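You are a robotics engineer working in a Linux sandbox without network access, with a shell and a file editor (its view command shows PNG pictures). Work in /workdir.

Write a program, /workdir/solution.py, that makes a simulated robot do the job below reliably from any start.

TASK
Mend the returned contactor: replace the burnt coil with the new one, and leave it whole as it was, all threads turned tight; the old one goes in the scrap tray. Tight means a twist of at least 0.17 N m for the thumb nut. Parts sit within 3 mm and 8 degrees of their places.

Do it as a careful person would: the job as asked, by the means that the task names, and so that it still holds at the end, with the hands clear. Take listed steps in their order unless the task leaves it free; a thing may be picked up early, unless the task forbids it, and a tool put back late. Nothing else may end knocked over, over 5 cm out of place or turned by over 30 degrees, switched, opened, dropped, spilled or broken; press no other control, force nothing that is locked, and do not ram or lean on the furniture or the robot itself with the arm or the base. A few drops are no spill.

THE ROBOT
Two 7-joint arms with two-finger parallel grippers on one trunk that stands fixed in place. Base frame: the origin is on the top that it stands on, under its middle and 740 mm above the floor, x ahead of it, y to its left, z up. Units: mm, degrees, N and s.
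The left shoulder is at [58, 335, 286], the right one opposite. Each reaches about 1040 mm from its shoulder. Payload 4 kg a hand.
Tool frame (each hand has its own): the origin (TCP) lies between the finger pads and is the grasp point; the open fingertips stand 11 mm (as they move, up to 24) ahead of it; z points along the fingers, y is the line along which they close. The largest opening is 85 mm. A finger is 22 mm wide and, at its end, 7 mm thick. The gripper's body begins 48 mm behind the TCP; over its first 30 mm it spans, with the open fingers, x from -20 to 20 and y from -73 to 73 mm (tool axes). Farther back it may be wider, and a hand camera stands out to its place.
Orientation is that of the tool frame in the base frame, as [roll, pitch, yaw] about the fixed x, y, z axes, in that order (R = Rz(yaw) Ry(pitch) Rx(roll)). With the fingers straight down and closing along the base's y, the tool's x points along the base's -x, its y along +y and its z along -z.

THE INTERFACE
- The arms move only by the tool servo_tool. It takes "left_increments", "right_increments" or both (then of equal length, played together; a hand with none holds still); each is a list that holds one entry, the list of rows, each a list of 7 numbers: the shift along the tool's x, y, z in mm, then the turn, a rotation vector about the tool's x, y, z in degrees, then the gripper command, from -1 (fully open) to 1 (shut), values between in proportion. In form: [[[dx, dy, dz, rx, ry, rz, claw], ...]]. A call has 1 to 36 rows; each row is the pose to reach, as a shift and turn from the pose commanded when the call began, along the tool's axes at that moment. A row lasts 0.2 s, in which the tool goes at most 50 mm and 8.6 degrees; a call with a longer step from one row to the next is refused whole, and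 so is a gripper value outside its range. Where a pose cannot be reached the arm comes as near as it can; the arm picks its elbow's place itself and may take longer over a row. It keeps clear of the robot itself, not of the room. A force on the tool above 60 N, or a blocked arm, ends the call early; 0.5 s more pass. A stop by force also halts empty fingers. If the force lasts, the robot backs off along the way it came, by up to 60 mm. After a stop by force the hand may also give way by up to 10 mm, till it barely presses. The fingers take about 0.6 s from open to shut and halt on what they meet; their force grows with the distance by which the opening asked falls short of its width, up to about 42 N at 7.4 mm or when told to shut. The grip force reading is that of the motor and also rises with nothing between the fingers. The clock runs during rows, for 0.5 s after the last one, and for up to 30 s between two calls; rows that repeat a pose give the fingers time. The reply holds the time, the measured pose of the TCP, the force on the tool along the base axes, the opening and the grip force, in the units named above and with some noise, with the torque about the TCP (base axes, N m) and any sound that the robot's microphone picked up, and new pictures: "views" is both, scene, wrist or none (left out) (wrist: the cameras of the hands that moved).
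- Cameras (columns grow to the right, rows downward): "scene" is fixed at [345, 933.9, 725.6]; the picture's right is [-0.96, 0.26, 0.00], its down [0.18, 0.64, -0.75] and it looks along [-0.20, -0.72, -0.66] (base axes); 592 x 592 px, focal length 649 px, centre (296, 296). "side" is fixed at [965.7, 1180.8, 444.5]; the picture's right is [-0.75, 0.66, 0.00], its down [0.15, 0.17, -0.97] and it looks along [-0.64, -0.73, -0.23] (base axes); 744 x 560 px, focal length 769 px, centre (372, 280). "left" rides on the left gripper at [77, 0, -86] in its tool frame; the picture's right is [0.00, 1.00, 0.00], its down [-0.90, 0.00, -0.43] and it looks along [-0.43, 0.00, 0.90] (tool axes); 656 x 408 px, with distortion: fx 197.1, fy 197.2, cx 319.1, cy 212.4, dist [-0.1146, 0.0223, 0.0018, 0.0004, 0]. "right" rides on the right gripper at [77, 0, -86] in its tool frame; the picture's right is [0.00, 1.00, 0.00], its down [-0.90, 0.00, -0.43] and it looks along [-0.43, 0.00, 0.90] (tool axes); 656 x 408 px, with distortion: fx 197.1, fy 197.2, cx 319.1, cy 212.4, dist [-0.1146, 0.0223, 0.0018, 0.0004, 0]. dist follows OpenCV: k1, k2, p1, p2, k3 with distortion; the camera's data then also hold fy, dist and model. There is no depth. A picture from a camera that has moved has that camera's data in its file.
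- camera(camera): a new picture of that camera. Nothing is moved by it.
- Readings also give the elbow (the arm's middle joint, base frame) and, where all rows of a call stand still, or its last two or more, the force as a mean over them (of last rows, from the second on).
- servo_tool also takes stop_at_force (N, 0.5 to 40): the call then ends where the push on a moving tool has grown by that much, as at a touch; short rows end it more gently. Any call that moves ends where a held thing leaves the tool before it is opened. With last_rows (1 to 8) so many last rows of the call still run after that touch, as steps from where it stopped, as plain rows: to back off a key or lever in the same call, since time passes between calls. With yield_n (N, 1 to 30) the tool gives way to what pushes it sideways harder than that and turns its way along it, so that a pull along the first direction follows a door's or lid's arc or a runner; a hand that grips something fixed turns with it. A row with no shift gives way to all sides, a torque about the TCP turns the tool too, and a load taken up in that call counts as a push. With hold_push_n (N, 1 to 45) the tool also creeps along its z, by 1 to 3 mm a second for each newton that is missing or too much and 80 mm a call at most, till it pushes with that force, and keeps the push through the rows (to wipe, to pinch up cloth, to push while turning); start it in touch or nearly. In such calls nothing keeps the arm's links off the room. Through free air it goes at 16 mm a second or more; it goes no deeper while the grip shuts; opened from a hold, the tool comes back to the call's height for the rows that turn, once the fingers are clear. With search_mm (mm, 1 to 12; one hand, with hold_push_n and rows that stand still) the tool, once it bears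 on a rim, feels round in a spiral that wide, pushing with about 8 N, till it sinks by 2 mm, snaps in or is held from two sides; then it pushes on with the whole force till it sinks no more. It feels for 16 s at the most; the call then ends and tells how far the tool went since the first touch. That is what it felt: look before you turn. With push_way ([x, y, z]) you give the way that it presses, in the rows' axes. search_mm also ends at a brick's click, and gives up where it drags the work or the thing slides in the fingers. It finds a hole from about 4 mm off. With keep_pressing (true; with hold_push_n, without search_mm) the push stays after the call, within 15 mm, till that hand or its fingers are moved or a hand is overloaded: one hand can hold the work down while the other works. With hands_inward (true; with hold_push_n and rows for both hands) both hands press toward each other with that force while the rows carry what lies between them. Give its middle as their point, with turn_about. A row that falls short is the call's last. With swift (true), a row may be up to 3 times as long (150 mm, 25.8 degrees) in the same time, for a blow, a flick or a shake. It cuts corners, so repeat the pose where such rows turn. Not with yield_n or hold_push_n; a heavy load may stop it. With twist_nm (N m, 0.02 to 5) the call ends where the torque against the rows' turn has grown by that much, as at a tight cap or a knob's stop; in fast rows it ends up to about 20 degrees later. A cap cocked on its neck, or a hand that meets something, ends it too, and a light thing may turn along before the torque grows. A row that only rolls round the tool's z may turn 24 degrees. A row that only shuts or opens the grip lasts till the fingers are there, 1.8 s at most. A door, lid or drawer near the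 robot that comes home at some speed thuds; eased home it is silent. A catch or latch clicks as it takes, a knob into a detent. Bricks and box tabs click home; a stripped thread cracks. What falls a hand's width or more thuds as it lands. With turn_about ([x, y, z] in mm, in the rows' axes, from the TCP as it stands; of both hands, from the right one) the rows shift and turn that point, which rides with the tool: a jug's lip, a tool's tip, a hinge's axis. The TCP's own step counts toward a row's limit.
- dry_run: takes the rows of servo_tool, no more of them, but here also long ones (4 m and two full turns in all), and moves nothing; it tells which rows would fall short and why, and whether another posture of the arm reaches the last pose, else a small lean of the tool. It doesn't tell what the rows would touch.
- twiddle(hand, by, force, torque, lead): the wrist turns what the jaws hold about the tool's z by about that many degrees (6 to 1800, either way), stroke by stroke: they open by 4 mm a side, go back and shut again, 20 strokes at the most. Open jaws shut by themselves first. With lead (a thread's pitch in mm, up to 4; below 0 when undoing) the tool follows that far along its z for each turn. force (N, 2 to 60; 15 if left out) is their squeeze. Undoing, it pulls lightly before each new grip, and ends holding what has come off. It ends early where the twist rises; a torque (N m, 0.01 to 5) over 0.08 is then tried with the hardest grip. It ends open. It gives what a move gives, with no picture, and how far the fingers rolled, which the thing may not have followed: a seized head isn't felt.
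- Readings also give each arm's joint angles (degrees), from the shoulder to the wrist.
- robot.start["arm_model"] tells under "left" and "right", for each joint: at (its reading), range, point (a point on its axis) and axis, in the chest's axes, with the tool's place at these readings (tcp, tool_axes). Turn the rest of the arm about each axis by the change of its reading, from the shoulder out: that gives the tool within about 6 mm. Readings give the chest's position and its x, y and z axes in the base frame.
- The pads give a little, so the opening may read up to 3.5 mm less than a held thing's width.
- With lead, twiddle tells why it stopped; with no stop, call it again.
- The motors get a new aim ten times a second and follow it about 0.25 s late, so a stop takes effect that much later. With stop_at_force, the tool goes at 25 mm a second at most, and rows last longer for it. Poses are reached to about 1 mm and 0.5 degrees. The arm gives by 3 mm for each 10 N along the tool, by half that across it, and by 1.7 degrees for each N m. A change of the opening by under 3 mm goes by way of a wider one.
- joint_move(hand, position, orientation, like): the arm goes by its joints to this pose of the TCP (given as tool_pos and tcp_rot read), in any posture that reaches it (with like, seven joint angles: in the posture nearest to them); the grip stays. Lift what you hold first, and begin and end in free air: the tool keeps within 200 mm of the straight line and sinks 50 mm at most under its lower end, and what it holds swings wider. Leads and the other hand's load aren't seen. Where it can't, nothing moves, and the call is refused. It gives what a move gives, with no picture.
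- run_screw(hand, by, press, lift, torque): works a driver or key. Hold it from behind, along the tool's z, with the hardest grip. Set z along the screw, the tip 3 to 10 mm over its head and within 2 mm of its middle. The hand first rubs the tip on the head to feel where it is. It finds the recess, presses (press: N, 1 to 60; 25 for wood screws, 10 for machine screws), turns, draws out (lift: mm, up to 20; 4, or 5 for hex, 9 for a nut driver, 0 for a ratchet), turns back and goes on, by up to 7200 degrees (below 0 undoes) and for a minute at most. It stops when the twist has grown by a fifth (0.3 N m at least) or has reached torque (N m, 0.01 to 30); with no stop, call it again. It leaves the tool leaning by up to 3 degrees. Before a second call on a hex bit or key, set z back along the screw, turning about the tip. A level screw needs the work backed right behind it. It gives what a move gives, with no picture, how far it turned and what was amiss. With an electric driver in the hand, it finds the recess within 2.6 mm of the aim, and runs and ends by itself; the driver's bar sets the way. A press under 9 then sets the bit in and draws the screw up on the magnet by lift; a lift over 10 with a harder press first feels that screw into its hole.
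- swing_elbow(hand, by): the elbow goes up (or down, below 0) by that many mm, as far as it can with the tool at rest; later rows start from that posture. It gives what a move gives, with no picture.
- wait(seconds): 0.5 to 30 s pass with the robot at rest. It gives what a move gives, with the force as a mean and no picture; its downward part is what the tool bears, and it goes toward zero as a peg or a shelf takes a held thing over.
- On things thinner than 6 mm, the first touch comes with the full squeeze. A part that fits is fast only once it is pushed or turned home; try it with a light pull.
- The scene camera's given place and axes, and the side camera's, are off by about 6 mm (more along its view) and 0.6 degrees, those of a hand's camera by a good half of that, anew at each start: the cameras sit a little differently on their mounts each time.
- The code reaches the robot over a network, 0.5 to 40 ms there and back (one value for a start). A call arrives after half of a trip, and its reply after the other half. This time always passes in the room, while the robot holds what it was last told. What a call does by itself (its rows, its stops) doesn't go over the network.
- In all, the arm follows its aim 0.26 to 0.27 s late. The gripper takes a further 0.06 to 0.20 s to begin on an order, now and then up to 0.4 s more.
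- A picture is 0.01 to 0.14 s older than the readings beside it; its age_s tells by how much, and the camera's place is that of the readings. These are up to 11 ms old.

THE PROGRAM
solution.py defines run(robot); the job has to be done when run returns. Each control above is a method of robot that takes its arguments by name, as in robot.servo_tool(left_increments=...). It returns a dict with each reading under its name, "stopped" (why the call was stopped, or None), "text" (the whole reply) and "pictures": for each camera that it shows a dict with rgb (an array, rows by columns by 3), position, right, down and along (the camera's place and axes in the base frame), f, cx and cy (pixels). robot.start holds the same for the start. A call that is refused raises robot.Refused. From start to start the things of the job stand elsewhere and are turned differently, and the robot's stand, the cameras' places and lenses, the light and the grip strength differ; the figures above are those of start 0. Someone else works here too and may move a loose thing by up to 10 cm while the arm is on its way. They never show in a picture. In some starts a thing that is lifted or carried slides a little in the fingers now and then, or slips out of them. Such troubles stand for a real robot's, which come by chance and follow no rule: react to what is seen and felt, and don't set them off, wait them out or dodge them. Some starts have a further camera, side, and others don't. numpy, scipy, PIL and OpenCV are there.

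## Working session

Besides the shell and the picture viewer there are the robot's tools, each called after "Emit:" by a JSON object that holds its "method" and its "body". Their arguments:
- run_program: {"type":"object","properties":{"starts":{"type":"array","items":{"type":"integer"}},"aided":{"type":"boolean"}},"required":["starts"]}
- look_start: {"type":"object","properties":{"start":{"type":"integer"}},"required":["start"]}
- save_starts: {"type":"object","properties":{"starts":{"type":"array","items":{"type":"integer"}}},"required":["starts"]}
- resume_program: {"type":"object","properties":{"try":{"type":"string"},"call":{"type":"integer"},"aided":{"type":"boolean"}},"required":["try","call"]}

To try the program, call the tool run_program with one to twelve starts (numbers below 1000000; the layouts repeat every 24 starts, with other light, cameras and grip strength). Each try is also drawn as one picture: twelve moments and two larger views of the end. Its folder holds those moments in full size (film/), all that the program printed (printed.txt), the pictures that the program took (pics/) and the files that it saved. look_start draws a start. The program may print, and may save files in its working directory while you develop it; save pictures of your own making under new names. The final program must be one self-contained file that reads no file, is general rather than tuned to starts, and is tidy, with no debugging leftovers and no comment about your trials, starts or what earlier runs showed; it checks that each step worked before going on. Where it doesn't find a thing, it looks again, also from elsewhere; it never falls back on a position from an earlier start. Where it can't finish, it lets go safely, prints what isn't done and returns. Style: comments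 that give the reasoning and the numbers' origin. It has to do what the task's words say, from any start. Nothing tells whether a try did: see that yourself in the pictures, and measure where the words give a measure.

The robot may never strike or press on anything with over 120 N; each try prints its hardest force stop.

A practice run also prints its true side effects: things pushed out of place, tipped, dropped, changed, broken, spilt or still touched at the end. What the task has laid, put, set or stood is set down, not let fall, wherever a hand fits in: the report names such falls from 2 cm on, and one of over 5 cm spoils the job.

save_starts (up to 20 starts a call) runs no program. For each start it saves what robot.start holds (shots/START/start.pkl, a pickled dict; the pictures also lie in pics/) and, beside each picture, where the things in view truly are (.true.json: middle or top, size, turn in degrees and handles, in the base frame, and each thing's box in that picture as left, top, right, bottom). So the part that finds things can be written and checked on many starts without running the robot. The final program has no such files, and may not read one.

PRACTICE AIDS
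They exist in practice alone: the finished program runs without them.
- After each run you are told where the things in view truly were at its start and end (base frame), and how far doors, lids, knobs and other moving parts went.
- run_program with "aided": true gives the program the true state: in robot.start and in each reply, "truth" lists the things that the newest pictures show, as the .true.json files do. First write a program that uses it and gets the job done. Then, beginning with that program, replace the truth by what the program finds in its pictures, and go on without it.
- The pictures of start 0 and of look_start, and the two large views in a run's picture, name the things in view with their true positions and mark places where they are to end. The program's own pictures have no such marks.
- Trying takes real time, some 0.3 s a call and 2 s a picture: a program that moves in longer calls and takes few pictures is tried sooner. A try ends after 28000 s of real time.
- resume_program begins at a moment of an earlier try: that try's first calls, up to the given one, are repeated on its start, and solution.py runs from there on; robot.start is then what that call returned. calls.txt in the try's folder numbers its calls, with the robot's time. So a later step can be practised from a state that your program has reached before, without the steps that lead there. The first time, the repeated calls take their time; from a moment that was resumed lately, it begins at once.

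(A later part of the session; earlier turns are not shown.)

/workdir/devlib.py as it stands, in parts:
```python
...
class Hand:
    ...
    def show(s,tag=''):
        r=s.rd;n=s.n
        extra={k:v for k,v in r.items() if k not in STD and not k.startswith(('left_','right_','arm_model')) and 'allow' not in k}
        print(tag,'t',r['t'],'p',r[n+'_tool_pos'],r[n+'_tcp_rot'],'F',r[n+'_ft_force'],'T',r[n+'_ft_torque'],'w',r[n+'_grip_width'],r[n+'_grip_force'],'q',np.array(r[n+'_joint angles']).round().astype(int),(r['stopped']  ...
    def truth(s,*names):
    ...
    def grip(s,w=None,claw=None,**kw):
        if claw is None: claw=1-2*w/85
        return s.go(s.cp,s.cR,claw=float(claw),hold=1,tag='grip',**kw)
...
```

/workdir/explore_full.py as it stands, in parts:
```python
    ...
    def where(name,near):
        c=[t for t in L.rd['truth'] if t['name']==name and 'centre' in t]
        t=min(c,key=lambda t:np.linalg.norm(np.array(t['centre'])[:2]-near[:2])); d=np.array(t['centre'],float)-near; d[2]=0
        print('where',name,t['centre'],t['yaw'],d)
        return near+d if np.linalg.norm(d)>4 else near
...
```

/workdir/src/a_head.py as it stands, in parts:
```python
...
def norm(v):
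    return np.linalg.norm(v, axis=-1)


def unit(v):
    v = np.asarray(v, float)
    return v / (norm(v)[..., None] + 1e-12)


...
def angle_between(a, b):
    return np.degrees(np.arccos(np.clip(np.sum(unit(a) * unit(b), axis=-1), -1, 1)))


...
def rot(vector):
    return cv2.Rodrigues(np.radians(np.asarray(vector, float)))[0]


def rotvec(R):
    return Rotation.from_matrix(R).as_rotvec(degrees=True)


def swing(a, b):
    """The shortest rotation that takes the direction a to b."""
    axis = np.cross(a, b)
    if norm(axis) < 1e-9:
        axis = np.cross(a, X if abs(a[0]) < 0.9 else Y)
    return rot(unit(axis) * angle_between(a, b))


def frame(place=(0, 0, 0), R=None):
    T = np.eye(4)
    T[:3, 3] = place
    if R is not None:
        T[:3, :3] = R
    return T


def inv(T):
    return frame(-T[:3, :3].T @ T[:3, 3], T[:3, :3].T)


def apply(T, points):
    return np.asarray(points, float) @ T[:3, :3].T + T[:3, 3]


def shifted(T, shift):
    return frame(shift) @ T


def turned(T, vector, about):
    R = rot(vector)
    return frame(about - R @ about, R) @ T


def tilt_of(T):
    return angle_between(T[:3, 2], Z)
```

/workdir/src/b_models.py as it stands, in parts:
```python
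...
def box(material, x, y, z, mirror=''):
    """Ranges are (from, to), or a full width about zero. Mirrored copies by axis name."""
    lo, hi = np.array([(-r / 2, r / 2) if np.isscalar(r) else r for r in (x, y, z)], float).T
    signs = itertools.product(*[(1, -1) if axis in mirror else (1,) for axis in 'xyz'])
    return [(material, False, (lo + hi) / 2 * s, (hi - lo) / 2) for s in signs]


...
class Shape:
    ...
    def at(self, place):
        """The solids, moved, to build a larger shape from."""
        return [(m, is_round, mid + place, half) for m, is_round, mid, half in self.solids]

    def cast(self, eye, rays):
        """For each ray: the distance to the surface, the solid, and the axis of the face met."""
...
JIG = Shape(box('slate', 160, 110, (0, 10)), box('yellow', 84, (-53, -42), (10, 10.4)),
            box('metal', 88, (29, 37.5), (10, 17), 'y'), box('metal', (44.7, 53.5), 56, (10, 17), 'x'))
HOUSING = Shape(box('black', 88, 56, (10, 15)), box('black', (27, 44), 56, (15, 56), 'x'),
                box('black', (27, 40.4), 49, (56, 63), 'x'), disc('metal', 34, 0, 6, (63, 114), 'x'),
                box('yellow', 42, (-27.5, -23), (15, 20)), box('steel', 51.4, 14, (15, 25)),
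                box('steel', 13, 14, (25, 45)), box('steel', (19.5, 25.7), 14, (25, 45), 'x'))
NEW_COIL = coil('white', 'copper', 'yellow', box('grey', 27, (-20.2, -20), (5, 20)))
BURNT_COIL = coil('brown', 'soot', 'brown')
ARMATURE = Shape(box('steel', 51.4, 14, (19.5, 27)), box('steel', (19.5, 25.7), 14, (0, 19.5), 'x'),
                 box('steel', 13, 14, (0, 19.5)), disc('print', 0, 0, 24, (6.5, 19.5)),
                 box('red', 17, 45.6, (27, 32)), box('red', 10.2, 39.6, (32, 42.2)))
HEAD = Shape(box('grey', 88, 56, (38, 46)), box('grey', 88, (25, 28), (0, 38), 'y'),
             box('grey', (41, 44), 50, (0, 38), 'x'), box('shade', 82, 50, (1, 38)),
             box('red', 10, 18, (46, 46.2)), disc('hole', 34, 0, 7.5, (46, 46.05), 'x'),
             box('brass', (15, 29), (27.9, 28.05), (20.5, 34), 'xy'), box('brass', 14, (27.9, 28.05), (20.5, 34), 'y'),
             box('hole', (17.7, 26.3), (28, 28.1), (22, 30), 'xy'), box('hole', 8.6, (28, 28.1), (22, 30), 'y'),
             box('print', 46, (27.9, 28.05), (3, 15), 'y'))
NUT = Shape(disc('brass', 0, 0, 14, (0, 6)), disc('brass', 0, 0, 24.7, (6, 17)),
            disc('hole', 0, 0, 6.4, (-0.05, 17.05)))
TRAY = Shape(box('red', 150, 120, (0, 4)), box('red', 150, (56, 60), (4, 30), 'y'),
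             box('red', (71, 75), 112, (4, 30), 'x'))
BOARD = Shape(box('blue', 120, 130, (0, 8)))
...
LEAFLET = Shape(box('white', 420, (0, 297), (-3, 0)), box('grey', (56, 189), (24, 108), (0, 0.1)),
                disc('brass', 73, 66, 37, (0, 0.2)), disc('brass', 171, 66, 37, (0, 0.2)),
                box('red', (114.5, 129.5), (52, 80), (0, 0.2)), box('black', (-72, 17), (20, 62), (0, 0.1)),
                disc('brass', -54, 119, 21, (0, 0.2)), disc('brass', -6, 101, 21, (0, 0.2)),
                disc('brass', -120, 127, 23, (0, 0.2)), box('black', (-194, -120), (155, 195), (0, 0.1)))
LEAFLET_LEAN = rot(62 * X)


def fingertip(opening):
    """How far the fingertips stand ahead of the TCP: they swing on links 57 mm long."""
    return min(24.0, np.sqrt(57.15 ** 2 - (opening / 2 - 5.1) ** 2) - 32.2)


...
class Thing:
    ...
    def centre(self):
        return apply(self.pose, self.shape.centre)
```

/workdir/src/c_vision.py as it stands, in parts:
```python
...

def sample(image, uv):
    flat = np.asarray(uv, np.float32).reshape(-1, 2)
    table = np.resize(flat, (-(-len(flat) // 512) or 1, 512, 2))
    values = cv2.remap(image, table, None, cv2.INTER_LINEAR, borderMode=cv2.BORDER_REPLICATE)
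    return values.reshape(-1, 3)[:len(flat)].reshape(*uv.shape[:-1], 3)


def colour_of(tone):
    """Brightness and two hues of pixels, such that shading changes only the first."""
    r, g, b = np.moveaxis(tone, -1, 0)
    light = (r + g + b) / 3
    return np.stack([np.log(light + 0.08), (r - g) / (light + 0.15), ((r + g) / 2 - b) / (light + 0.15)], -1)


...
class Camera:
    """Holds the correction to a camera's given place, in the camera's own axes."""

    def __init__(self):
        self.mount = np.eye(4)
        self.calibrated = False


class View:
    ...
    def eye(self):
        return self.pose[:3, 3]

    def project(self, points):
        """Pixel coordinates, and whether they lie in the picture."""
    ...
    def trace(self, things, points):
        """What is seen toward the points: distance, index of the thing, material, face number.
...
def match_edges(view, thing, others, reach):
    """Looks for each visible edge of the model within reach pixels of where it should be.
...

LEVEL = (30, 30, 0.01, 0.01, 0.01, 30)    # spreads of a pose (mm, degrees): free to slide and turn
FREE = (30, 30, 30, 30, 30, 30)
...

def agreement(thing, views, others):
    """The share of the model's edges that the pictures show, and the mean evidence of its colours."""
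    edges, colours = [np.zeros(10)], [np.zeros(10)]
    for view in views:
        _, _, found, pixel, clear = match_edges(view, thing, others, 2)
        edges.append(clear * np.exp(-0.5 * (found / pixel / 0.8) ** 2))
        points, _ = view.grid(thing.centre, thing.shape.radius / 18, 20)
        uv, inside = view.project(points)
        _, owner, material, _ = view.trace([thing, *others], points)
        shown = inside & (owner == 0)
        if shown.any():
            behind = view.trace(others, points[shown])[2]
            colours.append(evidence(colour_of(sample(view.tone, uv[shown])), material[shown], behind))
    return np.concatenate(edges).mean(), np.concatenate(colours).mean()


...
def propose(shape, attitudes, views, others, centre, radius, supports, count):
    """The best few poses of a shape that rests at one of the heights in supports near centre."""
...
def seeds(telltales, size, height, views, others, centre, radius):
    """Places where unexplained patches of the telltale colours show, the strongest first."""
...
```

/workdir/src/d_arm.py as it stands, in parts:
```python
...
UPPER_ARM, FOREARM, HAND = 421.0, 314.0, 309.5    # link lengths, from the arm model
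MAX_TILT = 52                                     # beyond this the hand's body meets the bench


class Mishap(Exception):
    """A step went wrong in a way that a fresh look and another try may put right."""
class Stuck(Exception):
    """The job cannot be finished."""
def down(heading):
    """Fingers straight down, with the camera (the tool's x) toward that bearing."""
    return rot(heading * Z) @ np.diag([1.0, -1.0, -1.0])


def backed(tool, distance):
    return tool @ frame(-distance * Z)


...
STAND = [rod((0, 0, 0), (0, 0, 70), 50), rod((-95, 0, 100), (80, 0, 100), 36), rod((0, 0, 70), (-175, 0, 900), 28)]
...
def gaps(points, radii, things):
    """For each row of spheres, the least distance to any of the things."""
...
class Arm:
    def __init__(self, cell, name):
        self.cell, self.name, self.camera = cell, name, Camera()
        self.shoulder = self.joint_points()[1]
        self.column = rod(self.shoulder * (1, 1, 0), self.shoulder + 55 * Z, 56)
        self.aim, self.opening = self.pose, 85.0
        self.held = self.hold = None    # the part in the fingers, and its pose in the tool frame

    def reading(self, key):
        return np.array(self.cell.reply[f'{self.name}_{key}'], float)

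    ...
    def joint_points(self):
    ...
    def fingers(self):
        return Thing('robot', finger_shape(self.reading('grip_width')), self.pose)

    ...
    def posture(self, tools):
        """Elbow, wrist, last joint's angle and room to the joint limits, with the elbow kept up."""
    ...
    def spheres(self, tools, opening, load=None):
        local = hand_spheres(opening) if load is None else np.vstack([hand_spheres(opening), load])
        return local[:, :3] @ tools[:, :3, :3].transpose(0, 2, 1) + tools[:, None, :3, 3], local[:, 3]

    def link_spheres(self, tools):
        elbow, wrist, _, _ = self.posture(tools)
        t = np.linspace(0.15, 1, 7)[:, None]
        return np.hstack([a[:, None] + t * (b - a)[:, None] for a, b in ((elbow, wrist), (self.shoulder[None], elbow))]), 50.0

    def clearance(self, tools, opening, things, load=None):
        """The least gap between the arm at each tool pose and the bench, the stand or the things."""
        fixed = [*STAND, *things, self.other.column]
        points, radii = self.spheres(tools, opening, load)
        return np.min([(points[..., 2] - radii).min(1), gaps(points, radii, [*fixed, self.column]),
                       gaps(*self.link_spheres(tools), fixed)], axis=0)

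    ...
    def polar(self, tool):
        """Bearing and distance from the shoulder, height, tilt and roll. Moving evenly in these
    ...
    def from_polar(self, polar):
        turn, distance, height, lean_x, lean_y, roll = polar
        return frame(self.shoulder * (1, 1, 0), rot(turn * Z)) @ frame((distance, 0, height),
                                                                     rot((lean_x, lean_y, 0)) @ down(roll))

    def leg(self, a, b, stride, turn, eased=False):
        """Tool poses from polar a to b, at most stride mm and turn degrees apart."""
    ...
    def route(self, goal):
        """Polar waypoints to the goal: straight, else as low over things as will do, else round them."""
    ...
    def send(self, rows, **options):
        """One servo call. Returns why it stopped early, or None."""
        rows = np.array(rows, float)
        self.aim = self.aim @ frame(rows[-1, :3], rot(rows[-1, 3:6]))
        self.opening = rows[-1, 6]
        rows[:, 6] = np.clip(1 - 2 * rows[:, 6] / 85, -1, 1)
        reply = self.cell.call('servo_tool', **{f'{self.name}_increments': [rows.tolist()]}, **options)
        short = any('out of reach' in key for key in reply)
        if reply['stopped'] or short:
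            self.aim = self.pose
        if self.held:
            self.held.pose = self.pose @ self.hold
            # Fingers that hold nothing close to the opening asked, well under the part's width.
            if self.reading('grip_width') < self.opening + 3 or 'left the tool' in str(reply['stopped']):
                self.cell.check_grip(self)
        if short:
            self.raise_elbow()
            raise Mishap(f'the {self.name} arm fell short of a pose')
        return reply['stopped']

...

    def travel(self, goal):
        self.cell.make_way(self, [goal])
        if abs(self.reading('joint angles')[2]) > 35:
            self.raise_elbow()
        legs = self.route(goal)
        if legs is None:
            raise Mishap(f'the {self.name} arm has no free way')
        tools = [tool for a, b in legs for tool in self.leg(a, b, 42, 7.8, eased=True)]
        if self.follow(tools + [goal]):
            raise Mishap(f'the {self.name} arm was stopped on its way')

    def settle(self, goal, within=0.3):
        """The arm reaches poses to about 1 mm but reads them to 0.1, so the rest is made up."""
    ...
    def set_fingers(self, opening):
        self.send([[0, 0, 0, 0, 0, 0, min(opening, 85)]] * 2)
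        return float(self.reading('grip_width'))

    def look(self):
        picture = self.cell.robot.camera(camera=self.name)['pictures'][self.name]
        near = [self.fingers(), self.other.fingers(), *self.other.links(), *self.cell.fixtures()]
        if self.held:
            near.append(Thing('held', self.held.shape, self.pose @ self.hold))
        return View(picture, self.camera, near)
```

```bash
cd /workdir; python3 - <<'E'
s=open('src/d_arm.py').read()
s=s.replace("""        self.shoulder = self.joint_points()[1]
""","""        base, shoulder = self.joint_points()[:2]
        self.shoulder = np.r_[base[:2], shoulder[2]]
""")
s=s.replace("""    def travel(self, goal):
        self.cell.make_way(self, [goal])
        if abs""","""    def travel(self, goal, right_of_way=True):
        if right_of_way:
            self.cell.make_way(self, [goal])
        if abs""")
s=s.replace("""            self.held.pose = self.pose @ self.hold
            # Fingers that hold nothing close to the opening asked, well under the part's width.
            if self.reading('grip_width') < self.opening + 3 or 'left the tool' in str(reply['stopped']):
                self.cell.check_grip(self)
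""","""            # Empty fingers close to the opening asked, which is well under the part's width.
            if self.reading('grip_width') < self.opening + SQUEEZE / 3 or 'left the tool' in str(reply['stopped']):
                self.held.sure, self.held = False, None
                raise Mishap('a part slipped out of the fingers')
            self.held.pose = self.pose @ self.hold
""")
s=s.replace("""MAX_TILT = 52                                     # beyond this the hand's body meets the bench
""","""MAX_TILT = 52                                     # beyond this the hand's body meets the bench
SQUEEZE = 12                                      # asked below a part's width: the full grip force
""")
open('src/d_arm.py','w').write(s)
s=open('src/c_vision.py').read()
s=s.replace("""    \"\"\"Holds the correction to a camera's given place, in the camera's own axes.\"\"\"

    def __init__(self):
        self.mount = np.eye(4)
        self.calibrated = False
""","""    \"\"\"The correction to a camera's given place, in its own axes, and how well that is known.\"\"\"

    def __init__(self):
        self.mount = np.eye(4)
        self.stiffness = np.diag(1 / np.square((3, 3, 6, 0.35, 0.35, 0.35)))    # the stated errors
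""")
a=s.index("LEVEL = ("); b=s.index("def agreement")
s=s[:a]+'''# How far a pose may be off (mm and degrees), by the way a thing is supported.
LEVEL = (10, 10, 0.01, 0.01, 0.01, 10)
FREE = (6, 6, 6, 8, 8, 8)
PINCHED = (4, 0.3, 4, 0.5, 5, 0.5)        # in the tool's axes: between the pads it can only slide
FIXED = (0.01,) * 6


def fit(thing, views, others, spread, reaches=(6, 4, 3, 2, 2), axes=np.eye(3), calibrate=False):
    """Moves the thing till its edges lie on those in the pictures (Gauss-Newton).

    With calibrate, the camera's place on its mount is solved for as well."""
    camera, both = views[0].camera, np.kron(np.eye(2), axes)
    stiffness, total = np.zeros((12, 12)), np.zeros(12)
    stiffness[:6, :6] = both @ np.diag(1 / np.square(spread)) @ both.T
    stiffness[6:, 6:] = camera.stiffness if calibrate else 1e9 * np.eye(6)
    for reach in reaches:
        table = []
        for view in views:
            points, across, found, pixel, clear = match_edges(view, thing, others, reach)
            by_thing = np.c_[across, np.radians(np.cross(points - thing.centre, across))]
            by_camera = -np.c_[across, np.radians(np.cross(points - view.eye, across))] @ np.kron(np.eye(2), view.pose[:3, :3])
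            table.append(np.c_[np.c_[by_thing, by_camera, found] / pixel[:, None], clear])
        rows, offsets, weights = np.split(np.vstack(table), [12, 13], axis=1)
        step = np.zeros(12)
        for width in reach * np.array([1, 0.6, 0.4, 0.3, 0.25]):
            weighted = (rows * weights / (1 + ((offsets - rows @ step[:, None]) / width) ** 2)).T
            normal = weighted @ rows + stiffness
            step = np.linalg.solve(normal, weighted @ offsets[:, 0] - stiffness @ total)
        total += step
        thing.pose = shifted(turned(thing.pose, step[3:6], thing.centre), step[:3])
        if calibrate:
            camera.mount = camera.mount @ frame(step[6:9], rot(step[9:]))
    if calibrate:
        camera.stiffness = np.linalg.inv(np.linalg.inv(normal)[6:, 6:])


'''+s[b:]
s=s.replace("""    edges, colours = [np.zeros(10)], [np.zeros(10)]
""","""    edges, colours = [np.zeros(10)], [np.zeros(10)]    # a thing hardly in view is not well seen
""")
s=s.replace("""def sample(image, uv):
    flat = np.asarray(uv, np.float32).reshape(-1, 2)
    table = np.resize(flat, (-(-len(flat) // 512) or 1, 512, 2))
""","""def sample(image, uv):
    flat = np.asarray(uv, np.float32).reshape(-1, 2)
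    table = np.resize(flat, (len(flat) // 512 + 1, 512, 2))    # remap takes no very long rows
""")
open('src/c_vision.py','w').write(s)
s=open('src/b_models.py').read()
s=s.replace("""LEAFLET_LEAN = rot(62 * X)
""","""LEAFLET_PANEL = Shape(LEAFLET.solids[1:5])
LEAFLET_LEAN = rot(62 * X)
# The pads of the open gripper, in the tool frame.
PADS = Shape(box('print', 22, (42.6, 49.6), (-26.5, 11), 'y'), box('black', 20, (49.6, 57), (-33, 5), 'y'))
""")
open('src/b_models.py','w').write(s)
E
cat > src/e_cell.py <<'E'


# ---------------------------------------------------------------------------
# The work cell: where everything is, and how it is found.
# ---------------------------------------------------------------------------

SEEN = 0.5    # the least quality (see Cell.quality) at which a thing counts as recognised


def resting_attitudes(shape):
    """One rotation for each face of the hull that the shape can lie on, upright first."""
    hull, attitudes = ConvexHull(shape.hull), [np.eye(3)]
    for corners, plane in zip(shape.hull[hull.simplices], hull.equations):
        sides = np.roll(corners, 1, axis=0) - corners
        inside = np.cross(unit(sides), shape.centre - corners) @ plane[:3]
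        if min(-inside.min(), inside.max()) < 1 and all(angle_between(-R[2], plane[:3]) > 12 for R in attitudes):
            attitudes.append(swing(plane[:3], -Z))
    return attitudes


class Item(Thing):
    """A thing that can be searched for. symmetry is the turn about z that leaves it looking the same."""

    def __init__(self, name, shape, telltales, symmetry=360):
        super().__init__(name, shape)
        self.telltales, self.symmetry, self.sure = telltales, symmetry, False
        self.attitudes = [np.eye(3)]

    def headings(self, attitudes, step=15):
        """The attitudes turned every way about the vertical, without those that look alike."""
        return [rot(yaw * Z) @ R for R in attitudes
                for yaw in range(0, self.symmetry if abs(R[2, 2]) > 0.99 else 360, step)]


class Part(Item):
    """A part of the contactor.

    seat: its place in the housing. entry: how far above the seat it meets the first tight spot.
    grip: the TCP in its frame when it is held for fitting, across y.
    pinches: (axis, point) for the lines across which the fingers can hold it."""

    def __init__(self, name, shape, telltales, symmetry, seat, entry, grip, pinches):
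        super().__init__(name, shape, telltales, symmetry)
        self.seat, self.entry, self.grip, self.pinches = frame(seat), entry, grip, pinches
        self.fitted = self.seat    # its pose in the housing, or None while it is out
        self.attitudes = self.distinct(resting_attitudes(shape))

    def distinct(self, attitudes):
        kept = []
        for R in attitudes:
            if all(angle_between(rot(turn * Z) @ R[2], K[2]) > 12 for K in kept for turn in range(0, 360, min(self.symmetry, 360) if self.symmetry > 30 else 10)):
                kept.append(R)
        return kept


def make_coil(name, shape, telltales):
    return Part(name, shape, telltales, 360, (0, 0, 25), 20, (0, -1.5, 33),
                [(Y, (0, -1.5, 21)), (X, (0, 0, 15.5)), (Z, (0, 0, 15.5))])


def make_nut(side):
    return Part('thumb nut', NUT, {'brass': 1}, 30, (34 * side, 0, 102), 12, (0, 0, 27.5), [(Y, (0, 0, 11.5))])


class Cell:
    def __init__(self, robot):
        self.robot, self.reply = robot, dict(robot.start)
        self.arms = [Arm(self, 'left'), Arm(self, 'right')]
        self.worker = None    # the arm that works on the contactor
        self.jig, self.housing = Thing('jig', JIG), Thing('housing', HOUSING)
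        self.tray = Item('scrap tray', TRAY, {'red': 1}, 180)
        self.board = Item('board', BOARD, {'blue': 1}, 180)
        self.leaflet = Thing('leaflet', LEAFLET)
        self.burnt_coil = make_coil('burnt coil', BURNT_COIL, {'brown': 1})
        self.new_coil = make_coil('new coil', NEW_COIL, {'copper': 1, 'yellow': 0.3})
        self.new_coil.fitted = None
        self.armature = Part('armature', ARMATURE, {'red': 1, 'steel': 0.3}, 180, (0, 0, 49), 14, (0, 0, 40),
                             [(Y, (0, 0, 29.5)), (X, (0, 0, 16)), (Z, (0, 0, 21.1))])
        self.head = Part('head', HEAD, {'red': 2, 'brass': 2, 'black': 0.3}, 180, (0, 0, 56), 20, (0, 0, 36),
                         [(Y, (0, 0, 23)), (Z, (0, 0, 23))])
        self.nuts = [make_nut(1), make_nut(-1)]
        self.parts = [*self.nuts, self.head, self.armature, self.burnt_coil, self.new_coil]
        self.overview = []    # the pictures of the first look round

    def call(self, control, **arguments):
        reply = getattr(self.robot, control)(**arguments)
        self.reply.update(reply)
        return reply

    def things_but(self, *skipped):
        """The things whose place is known, without those in a hand."""
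        skipped += tuple(arm.held for arm in self.arms)
        return [thing for thing in (self.jig, self.housing, self.tray, self.board, self.leaflet, *self.parts)
                if thing.pose is not None and thing not in skipped]

    def fixtures(self):
        return [*STAND, *(arm.column for arm in self.arms)]

    def contactor(self):
        return [self.jig, self.housing, *(part for part in self.parts if part.fitted is not None)]

    def assembly(self, *base):
        """The housing with the parts now in it, as one rigid thing."""
        shape = Shape(HOUSING.solids, *base, *(part.shape.at(part.fitted[:3, 3]) for part in self.contactor()[2:]))
        item = Item('contactor', shape, {'yellow': 1, 'brass': 1})
        item.pose = self.housing.pose
        return item

    def place_housing(self, pose):
        self.housing.pose = pose
        for part in self.contactor()[2:]:
            part.pose = pose @ part.fitted

    def room_view(self, picture):
        robot = [thing for arm in self.arms for thing in (*arm.links(), arm.fingers())]
        return View(picture, Camera(), robot + self.fixtures())

    # -- keeping the arms apart -----------------------------------------------

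    def make_way(self, arm, goals):
        """Sends the other arm off if it stands where this one is going."""
        other = arm.other
        tools = np.array([tool for goal in goals for tool in arm.leg(arm.polar(arm.aim), arm.polar(goal), 60, 45)])
        tools = np.vstack([tools, shifted(tools, 100 * Z)])
        hand, links = arm.spheres(tools, 85), arm.link_spheres(tools)
        if min(gaps(*spheres, [*other.links(), other.fingers()]).min() for spheres in (hand, links)) > 30:
            return
        busy = np.vstack([hand[0][:, hand[1] > 24].reshape(-1, 3), links[0].reshape(-1, 3)])
        now = other.polar(other.aim)
        polars = [np.array([turn, distance, 380, 0, 0, 0]) for turn in range(-160, 161, 20) for distance in (270, 380)]
        rests = np.array([other.from_polar(polar) for polar in polars])
        points = np.hstack([other.spheres(rests, 85)[0][:, -10:], other.link_spheres(rests)[0][:, :10]])
        room = np.array([norm(p[:, None] - busy).min() - 100 for p in points])
        cost = -np.minimum(room, 90) + 0.2 * np.abs(np.array(polars)[:, 0] - now[0])
        # What stands behind the leaflet is unknown, so the arm does not go there.
        behind = apply(inv(self.jig.pose), rests[:, :3, 3])[:, 1] > 330
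        cost[behind | (other.clearance(rests, 85, self.things_but()) < 25)] = np.inf
        for best in np.argsort(cost)[:5]:
            if np.isfinite(cost[best]) and other.route(rests[best]) is not None:
                return other.travel(rests[best], right_of_way=False)

    # -- looking ----------------------------------------------------------------

    def viewpoints(self, arm, point, height, count):
        """Tool poses from which the arm's camera sees the point from differing sides, and their cost."""
        outward = unit((point - arm.shoulder) * (1, 1, 0))
        options = list(itertools.product(range(0, 360, 30), (0, -70, 70, -140, 140, -250), (0, 45, 100)))
        tools = np.array([frame(point + shift * outward + (height + rise) * Z, down(heading))
                          for heading, shift, rise in options])
        eyes = tools[:, :3, 3] + tools[:, :3, :3] @ (77, 0, -86)
        sight = np.einsum('nij,ni->nj', tools[:, :3, :3], unit(point - eyes))
        # The camera looks 25 degrees inward; from 35 on, the fingers come into its picture.
        inward, aside = np.degrees(np.arctan2(-sight[:, 0], sight[:, 2])), np.abs(sight[:, 1])
        good = (inward > -8) & (inward < 33) & (aside < 0.65) & (arm.posture(tools)[3] > 0)
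        good[good] = arm.clearance(tools[good], 85, self.things_but()) > 16
        lines = point + np.linspace(0.05, 1, 12)[:, None] * (eyes - point)[:, None]
        good &= gaps(lines, 0, self.fixtures()) > 8
        cost = norm(eyes - point) / 6 + angle_between(tools[:, :3, 0], arm.aim[:3, 0]) / 30
        chosen = []
        while good.any() and len(chosen) < count:
            apart = np.min([angle_between(eyes - point, eyes[i] - point) for i in chosen] or [0], axis=0)
            chosen.append(np.argmin(np.where(good, cost - np.minimum(apart, 40), np.inf)))
            good &= norm(eyes - eyes[chosen[-1]]) > 50
        return tools[chosen], cost[chosen].sum() + 100 * (count - len(chosen))

    def look_at(self, point, height, count, arms=None):
        """Pictures of a point from several sides, by the arm that sees it best."""
        arms = arms or [arm for arm in self.arms if arm.held] or self.arms
        offers = [(*self.viewpoints(arm, point, height, count), arm) for arm in arms]
        tools, _, arm = min(offers, key=lambda offer: offer[1] + 20 * (offer[2] is not self.worker))
        if not arm.held and arm.opening < 85:
            arm.set_fingers(85)
        tools = sorted(tools, key=lambda tool: arm.polar(tool)[5], reverse=bool(arm.polar(arm.aim)[5] > 0))
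        views = []
        for tool in tools:
            self.make_way(arm, [tool])
            if arm.route(tool) is not None:
                arm.travel(tool)
                views.append(arm.look())
        return views

    def quality(self, thing, views, others=None):
        edges, colours = agreement(thing, views, self.things_but(thing) if others is None else others)
        return edges + 0.5 * colours

    def supports(self, item, centre, radius):
        """The heights of the surfaces near a point."""
        heights = [0]
        for thing, height in ((self.tray, 4), (self.board, 8), (self.jig, 10)):
            if thing is not item and thing.pose is not None:
                if thing.shape.distance(apply(inv(thing.pose), centre * (1, 1, 0))) < radius:
                    heights.append(height)
        return heights

    def recognise(self, item, views, centre, radius, others):
        """The best pose of the item near centre, and its quality."""
        trial, shape = Thing(item.name, item.shape), item.shape
        loose = isinstance(item, Part)
        supports = self.supports(item, centre, radius) if loose else [0]

        def refined(pose, spread=FREE if loose else LEVEL):
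            trial.pose = pose
            fit(trial, views, others, spread)
            return self.quality(trial, views, others), trial.pose

        def best_of(attitudes, heights, count):
            poses, _ = propose(shape, attitudes, views, others, centre, radius, heights, count)
            return max(map(refined, poses), key=lambda result: result[0])

        results = [best_of(item.headings(item.attitudes), supports, 6 if loose else 2)]
        if loose and results[0][0] < SEEN + 0.2:
            # It may lean on something, or lie askew in the housing.
            tilts = item.distinct([swing(unit(d), Z) for d in itertools.product((-1, -0.4, 0, 0.4, 1), repeat=3)
                                   if max(map(abs, d)) == 1])
            inside = HOUSING.distance(apply(inv(self.housing.pose), centre * (1, 1, 0) + 15 * Z)) < 25
            results.append(best_of(item.headings(tilts, 24), range(0, 110 if inside else 25, 5), 8))
        if item.symmetry == 360 and loose:
            # Only its small terminal block tells a coil from the same coil turned over.
            pose = max(results, key=lambda result: result[0])[1]
            results += [refined(pose @ turned(np.eye(4), 180 * axis, 15.5 * Z)) for axis in (X, Y, Z)]
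        score, pose = max(results, key=lambda result: result[0])

        # A thing that nearly lies flat on a known surface does so exactly.
        face = min((R[2] for R in resting_attitudes(shape)), key=lambda up: angle_between(up, pose[2, :3]))
        flat = turned(pose, rotvec(swing(pose[:3, :3] @ face, Z)), apply(pose, shape.centre))
        above = min(apply(flat, shape.hull)[:, 2].min() - np.array(supports), key=abs)
        if loose and angle_between(face, pose[2, :3]) < 4 and abs(above) < 2.5:
            pose = refined(shifted(flat, -above * Z), LEVEL)[1]
        return pose, score

    def examine(self, item, point, others):
        """Has a close look at a place, and takes the item's pose from it if it is there."""
        top = max(item.shape.radius, 40)
        views = self.look_at(point, top + 35, 3 if isinstance(item, Part) else 2)
        if not views:
            return False
        pose, score = self.recognise(item, views, point, 35, others)
        if score > SEEN:
            item.pose, item.sure = pose, True
        return score > SEEN

    def candidates(self, item, views, others, centre, radius):
        """Poses in which wide pictures seem to show the item, the likeliest first, with scores."""
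        shape, found = item.shape, []
        height = 90 if item.name == 'contactor' and self.head.fitted is not None else 15
        for seed in seeds(item.telltales, min(shape.radius, 45 if height > 15 else 90), height, views, others, centre, radius)[:5]:
            poses, score = propose(shape, item.headings(item.attitudes, 20), views, others, seed,
                                   max(25, 0.6 * shape.radius), [0], 1)
            found.append((score, poses[0]))
        return sorted(found, key=lambda candidate: -candidate[0])

    def search(self, item, others=None):
        """Finds an item: where it was last seen, then in widening circles round that place."""
        others = self.things_but(item) if others is None else others
        origin = (self.housing if item.pose is None else item).centre * (1, 1, 0)
        rings = [(0, 0)] + [(d, turn) for d in (240, 450) for turn in (0, 180, 270, 60, 120, 225, 315)]
        for distance, turn in rings:
            place = origin + self.jig.pose[:3, :3] @ rot(turn * Z) @ (distance * X)
            if apply(inv(self.jig.pose), place)[1] > 300:
                continue
            views = self.look_at(place, 220, 2)
            if distance == 0:
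                views.append(self.room_view(self.robot.camera(camera='scene')['pictures']['scene']))
            if not views:
                continue
            found = self.candidates(item, views, others, place, 400)
            points = [apply(pose, item.shape.centre) for score, pose in found[:3] if score > 0.25 * max(found[0][0], 1)]
            if isinstance(item, Part) and distance == 0 and norm(origin - self.housing.centre * (1, 1, 0)) < 200:
                points.insert(min(1, len(points)), self.housing.centre + 10 * Z)    # it may have fallen back in
            if any(self.examine(item, point, others) for point in points):
                return
        raise Stuck(f'the {item.name} is nowhere to be seen')

    def locate(self, part):
        """Makes sure of a part's pose, and of whether it sits in the housing."""
        part.fitted = None
        self.search(part)
        local = inv(self.housing.pose) @ part.pose
        off = local[:3, 3] - part.seat[:3, 3]
        if norm(off[:2]) < 3 and -3 < off[2] < 9 and tilt_of(local) < 6:
            part.fitted = local

    def confirm(self, item, views):
        """Corrects the pose of a thing that should be about where it was. Returns how far it was off."""
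        before, others = item.pose, self.things_but(item)
        fit(item, views, others, LEVEL)
        moved = norm(apply(before, item.shape.centre) - item.centre)
        if self.quality(item, views, others) < SEEN or moved > 8:
            item.pose, item.sure = before, False
            raise Mishap(f'the {item.name} is not where it was')
        return moved

    def track_contactor(self, views):
        """The jig is loose on the bench and the housing has play in it, so both are measured anew."""
        others = self.things_but(*self.contactor())
        whole = self.assembly(JIG.solids)
        fit(whole, views, others, LEVEL, (8, 5, 3))
        if self.quality(whole, views, others) < 0.8 * SEEN:
            whole.pose = self.housing.pose
            self.search(whole, others)
            self.jig.pose = whole.pose
            self.place_housing(whole.pose)
            raise Mishap('the contactor has been moved')
        self.jig.pose = whole.pose
        self.place_housing(whole.pose)
        top = self.assembly()
        fit(top, views, [self.jig, *others], (1, 1, 0.01, 0.01, 0.01, 1), (3, 2, 2))
        self.place_housing(top.pose)
        fit(self.jig, views, self.things_but(self.jig), LEVEL, (2, 2))

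    # -- the first look round -----------------------------------------------------

    def survey(self):
        """Finds the contactor and what stands round it, and calibrates the hand cameras."""
        views = self.overview
        views += [self.room_view(picture) for name, picture in self.robot.start['pictures'].items()
                  if name in ('scene', 'side')]
        whole = self.assembly(JIG.solids)
        # 370 mm is above everything on the bench. The second round looks from other bearings.
        for turn in (0, -40, 40):
            for arm in self.arms:
                start = arm.polar(arm.aim)
                for roll in np.array([110, 0, -110]) * np.copysign(1, start[5]):
                    tool = arm.from_polar([start[0] + turn * (1 + (turn > 0)), 370, 370, 0, 0, roll])
                    if arm.route(tool) is not None:
                        arm.travel(tool, right_of_way=False)
                        views.append(arm.look())
                        # The pads are in every picture, and tell where the camera sits on the hand.
                        bare = copy.copy(views[-1])
                        bare.near = []
                        fit(Thing('pads', PADS, arm.pose), [bare], [], FIXED, (10, 6, 3, 2), calibrate=True)
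            found = self.candidates(whole, views, [], np.array([250.0, 100, 0]), 700)
            if found and found[0][0] > 2:
                break
        else:
            raise Stuck('the contactor is nowhere to be seen')
        whole.pose = found[0][1]
        fit(whole, views, [], LEVEL)
        self.jig.pose = whole.pose
        self.place_housing(whole.pose)

        above = np.array([self.housing.pose @ frame((x, 0, z), down(0)) for x in (-34, 34) for z in (58, 200)])
        self.worker = max(self.arms, key=lambda arm: -np.abs(norm(above[:, :2, 3] - arm.shoulder[:2]) - 480).max())
        self.find_surroundings()
        views += self.look_at(self.housing.centre, 270, 3, [self.worker])
        self.find_surroundings()

        close = self.look_at(self.housing.centre + 30 * Z, 75, 4, [self.worker])
        whole, others = self.assembly(JIG.solids), self.things_but(*self.contactor())
        fit(whole, close, others, LEVEL, (8, 5, 3))
        self.place_housing(whole.pose)
        self.jig.pose = whole.pose
        for _ in range(2):
            self.track_contactor(close)
            top = self.assembly()
            fit(top, close, [self.jig, *others], LEVEL, (3, 2), calibrate=True)
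            self.place_housing(top.pose)
            fit(self.jig, close, self.things_but(self.jig), LEVEL, (3, 2), calibrate=True)
        views += close
        for part in self.contactor()[2:]:
            part.sure = True

    def find_surroundings(self):
        """The leaflet, the tray, the board and the new coil, as far as the wide pictures show them."""
        views, middle = self.overview, self.housing.centre
        others, options = self.things_but(self.leaflet), []
        for seed in seeds({'brass': 1}, 60, 58, views, others, middle, 520)[:5]:
            attitudes = [rot(yaw * Z) @ LEAFLET_LEAN for yaw in range(0, 360, 15)]
            # The panel's lower edge is 24 mm up the sheet.
            poses, _ = propose(LEAFLET_PANEL, attitudes, views, others, seed, 70, [24 * LEAFLET_LEAN[2, 1]], 1)
            trial = Thing('leaflet', LEAFLET, poses[0])
            fit(trial, views, others, LEVEL, (6, 4, 2))
            options.append((self.quality(trial, views, others), trial.pose))
        score, pose = max(options, key=lambda option: option[0], default=(0, None))
        self.leaflet.pose = pose if score > 0.6 * SEEN else None
        for item in (self.tray, self.board, self.new_coil):
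            others = self.things_but(item)
            found = self.candidates(item, views, others, middle, 620)
            item.pose = found[0][1] if found and found[0][0] > 1 else None
            if item.pose is not None and item is not self.new_coil:
                turns = []
                for turn in (0, 90):    # the board is nearly square
                    item.pose = turned(found[0][1], turn * Z, apply(found[0][1], item.shape.centre))
                    fit(item, views, others, LEVEL)
                    turns.append((self.quality(item, views, others), item.pose))
                item.pose = max(turns, key=lambda option: option[0])[1]
E
sed -i '1s/.*/import copy\nimport itertools/' src/a_head.py
cat > src/f_job.py <<'E'


# ---------------------------------------------------------------------------
# Planning one pick and place.
# ---------------------------------------------------------------------------

# grasp: the tool's pose in the part's frame. goal: where the part goes. last: whether that ends its journey.
Grasp = namedtuple('Grasp', 'arm pose width opening cost')
Step = namedtuple('Step', 'grasp goal last')
APPROACH = 60    # the straight run into and out of a grasp


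def width_across(shape, axis):
    return np.ptp(shape.hull @ axis)


def flips_needed(R):
    """Quarter turns between a part's attitude and upright; more if neither x nor y can be the hinge."""
    tilt = angle_between(R[2], Z)
    return (tilt > 25) + (tilt > 110) + 0.6 * (tilt > 25 and np.abs(R[2, :2]).min() > 0.25)


class Planner:
    def __init__(self, cell):
        self.cell = cell
        self.bad_spots = []

    def spots(self, part):
        """Free places on the bench near the contactor, the best first."""
        cell = self.cell
        local = np.array(list(itertools.product(range(-280, 281, 20), range(-120, 141, 20), [0])), float)
        places, reach = apply(cell.jig.pose, local) * (1, 1, 0), norm(part.shape.size[:2]) / 2
        # The bench's edge is in front, and a nut can roll.
        cost = norm(local) + np.maximum(0, -local[:, 1]) * (1.5 if part.shape is NUT else 0.3)
        free = gaps(places[:, None] + 5 * Z, reach, cell.things_but(part) + cell.fixtures()) > 22
        for spot in self.bad_spots:
            free &= norm(places[:, :2] - spot[:2]) > reach + 30
        # Unknown things and the bench's edge show as something other than bare bench.
        ring = places[:, None] + np.array([rot(turn * Z) @ X * r for turn in range(0, 360, 30) for r in (reach / 2, reach + 15)])
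        bare = np.zeros(ring.shape[:2], bool)
        for view in cell.overview:
            uv, inside = view.project(ring)
            light, red, yellow = np.moveaxis(colour_of(sample(view.tone, uv)), -1, 0)
            bare |= inside & (view.trace([], ring)[1] < 0) & (np.abs(light) < 0.4) & (np.hypot(red, yellow) < 0.05)
        cost += 400 * (1 - bare.mean(1))
        order = [i for i in np.argsort(cost) if free[i]]
        return places[order], cost[order]

    def bench_goals(self, part, attitudes, count):
        """Poses on the bench in these attitudes, turned every way, and their costs."""
        places, costs = self.spots(part)
        picked = []
        for i, place in enumerate(places):
            if len(picked) < count and all(norm(place - places[k]) > (25 if len(picked) < count / 2 else 60) for k in picked):
                picked.append(i)
        turns = [self.cell.jig.pose[:3, :3] @ rot(yaw * Z) @ R for R in attitudes for yaw in range(0, 360, 30)]
        return (np.array([self.resting(part, R, places[i]) for i in picked for R in turns]),
                np.repeat(costs[picked], len(turns)))

    @staticmethod
    def resting(part, R, place):
        """The pose with this rotation in which the part stands on that place."""
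        hull = (part.shape.hull - part.shape.centre) @ R.T
        return frame(place - R @ part.shape.centre - hull[:, 2].min() * Z, R)

    def goals(self, part, where):
        """The poses that would end a part's journey, and their costs."""
        cell = self.cell
        if where == 'seat':
            turns = range(0, 360, part.symmetry)
            poses = np.array([cell.housing.pose @ part.seat @ frame(R=rot(turn * Z)) for turn in turns])
            return poses, np.zeros(len(poses))
        if where == 'aside':
            return self.bench_goals(part, [np.eye(3)], 40)
        # In the tray any side may be up, and a slight tilt lets an arm reach closer to its column.
        options = list(itertools.product((0, -32, 32), (0, -18, 18), range(0, 360, 30), ((0, 0), (12, 0), (-12, 0), (0, 12), (0, -12))))
        attitudes = [np.eye(3)] + [R for R in part.attitudes[1:] if angle_between(R[2], part.pose[2, :3]) < 50]
        poses = [cell.tray.pose @ self.resting(part, rot((*tilt, 0)) @ rot(yaw * Z) @ R, np.array([x, y, 4]))
                 for R in attitudes for x, y, yaw, tilt in options]
        return np.array(poses), np.tile([norm([x, y]) + 4 * norm(tilt) for x, y, _, tilt in options], len(attitudes))

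    def obstacles(self, part, in_housing):
        """The fingers are known to fit round a part that is in its place."""
        return self.cell.things_but(part, *(self.cell.contactor() if in_housing else []))

    def grasps(self, part, pose, fitting, arms):
        """The ways to take the part where it lies: with fitting, only those from straight above it."""
        shape, options = part.shape, []
        upright = tilt_of(pose) < 25
        if upright:
            options += [(frame(part.grip, down(heading)), width_across(shape, Y), 0.0)
                        for heading in range(0, 360, min(part.symmetry, 180))]
        if not fitting:
            pinches = part.pinches
            if shape is NUT:    # any diameter will do that is level
                level = unit(np.cross(pose[2, :3], Z))
                axes = [level] if abs(pose[2, 2]) < 0.97 else [rot(turn * Z) @ X for turn in range(0, 180, 30)]
                pinches = [(axis, pinches[0][1]) for axis in axes]
            for (axis, point), side, lean in itertools.product(pinches, (1, -1), range(-45, 46, 15)):
                if abs(pose[2, :3] @ axis) > 0.7:
                    continue
                width, y = width_across(shape, axis), side * axis
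                z = rot(lean * y) @ unit(np.cross(y, np.cross(y, pose[2, :3])))
                # The pads are 37 mm long; near the bench only their lower corner can reach the part.
                surface = -shape.cast(point - 100 * z, z[None])[0][0] + 100 if shape is HEAD else 0
                for rank, (overlap, aside) in enumerate(((11, 0), (6, 0), (3, 4), (2, 7))):
                    x = np.cross(y, z)
                    tip = point + min(overlap, 30 - surface) * z + aside * x * np.sign(pose[2, :3] @ x)
                    options.append((frame(tip - fingertip(width) * z, np.column_stack([x, y, z])), width,
                                    30 + 0.3 * abs(lean) + 12 * rank))
        if not options:
            return []
        in_housing = part.fitted is not None and pose is part.pose
        things, found = self.obstacles(part, in_housing), []
        tools = pose @ np.array([option[0] for option in options])
        for arm in arms:
            room = np.min([arm.posture(t)[3] for t in (tools, backed(tools, APPROACH), shifted(tools, 50 * Z))], axis=0)
            taken = set()
            for i in np.flatnonzero(room > 0):
                grasp, width, cost = options[i]
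                key = tuple(np.round(grasp[:3, :3], 2).ravel())
                if key in taken or arm.clearance(tools[i:i + 1], width, things)[0] < 0.8:
                    continue
                run_in = np.array([backed(tools[i], d) for d in (0, APPROACH / 3, APPROACH)])
                for play in (22, 14, 8):
                    gap = arm.clearance(run_in, min(85, width + play), things, bench=False)
                    if gap.min() > 2 and gap[-1] > 6:
                        cost += 2 * (22 - play) + 3 * max(0, 12 - gap.min()) + 3 * max(0, 12 - room[i])
                        found.append(Grasp(arm, grasp, width, min(85, width + play), cost + 40 * (arm is not self.cell.worker)))
                        taken.add(key)
                        break
        return found

    def steps(self, part, grasps, goals, costs, in_housing=False):
        """The pairs of grasp and goal that the arm can carry out, the cheapest first."""
        things, options = self.obstacles(part, in_housing), []
        for grasp in grasps:
            tools = goals @ grasp.pose
            ways = (tools, shifted(tools, 100 * Z)) if in_housing else (tools, shifted(tools, 30 * Z), backed(tools, APPROACH))
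            room = np.min([grasp.arm.posture(t)[3] for t in ways], axis=0)
            start = (part.pose @ grasp.pose)[None]
            roll = np.abs(grasp.arm.posture(tools)[2] - grasp.arm.posture(start)[2])
            total = costs + grasp.cost + 3 * np.maximum(0, 12 - room) + roll / 8 + angle_between(tools[:, :3, 2], -Z) / 2
            if in_housing and part.shape is NUT:    # from the side, the stud shows under the nut
                total += 30 * np.abs(tools[:, :3, 0] @ self.cell.housing.pose[:3, 0])
            options += [(total[i], grasp, i) for i in np.flatnonzero((room > 0) & (np.abs(tools[:, 2, 1]) < 0.3))]
        options.sort(key=lambda option: option[0])
        for _, grasp, i in options[:1500]:
            arm, tool = grasp.arm, goals[i] @ grasp.pose
            # Fingers that meet the bench just before the part does may let go there.
            if arm.clearance(tool[None], grasp.width, things)[0] > -1.5:
                run_out = np.array([backed(tool, d) for d in (0, APPROACH / 3, APPROACH)])
                if arm.clearance(run_out, grasp.opening, things, bench=False).min() > 7:
                    yield grasp, goals[i]

    def direct(self, part, pose, where, goals, grasps=None):
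        fitting = where == 'seat' or (part.fitted is not None and pose is part.pose)
        if grasps is None:
            grasps = self.grasps(part, pose, fitting, [self.cell.worker] if fitting else self.cell.arms)
        elif fitting:
            grasps = [g for g in grasps if g.arm is self.cell.worker and g.pose[2, 2] < -0.96
                      and (abs(g.pose[1, 1]) > 0.9 or part.shape is NUT)]
        return next(self.steps(part, grasps, *goals, where == 'seat'), None)

    def plan(self, part, where, held=None):
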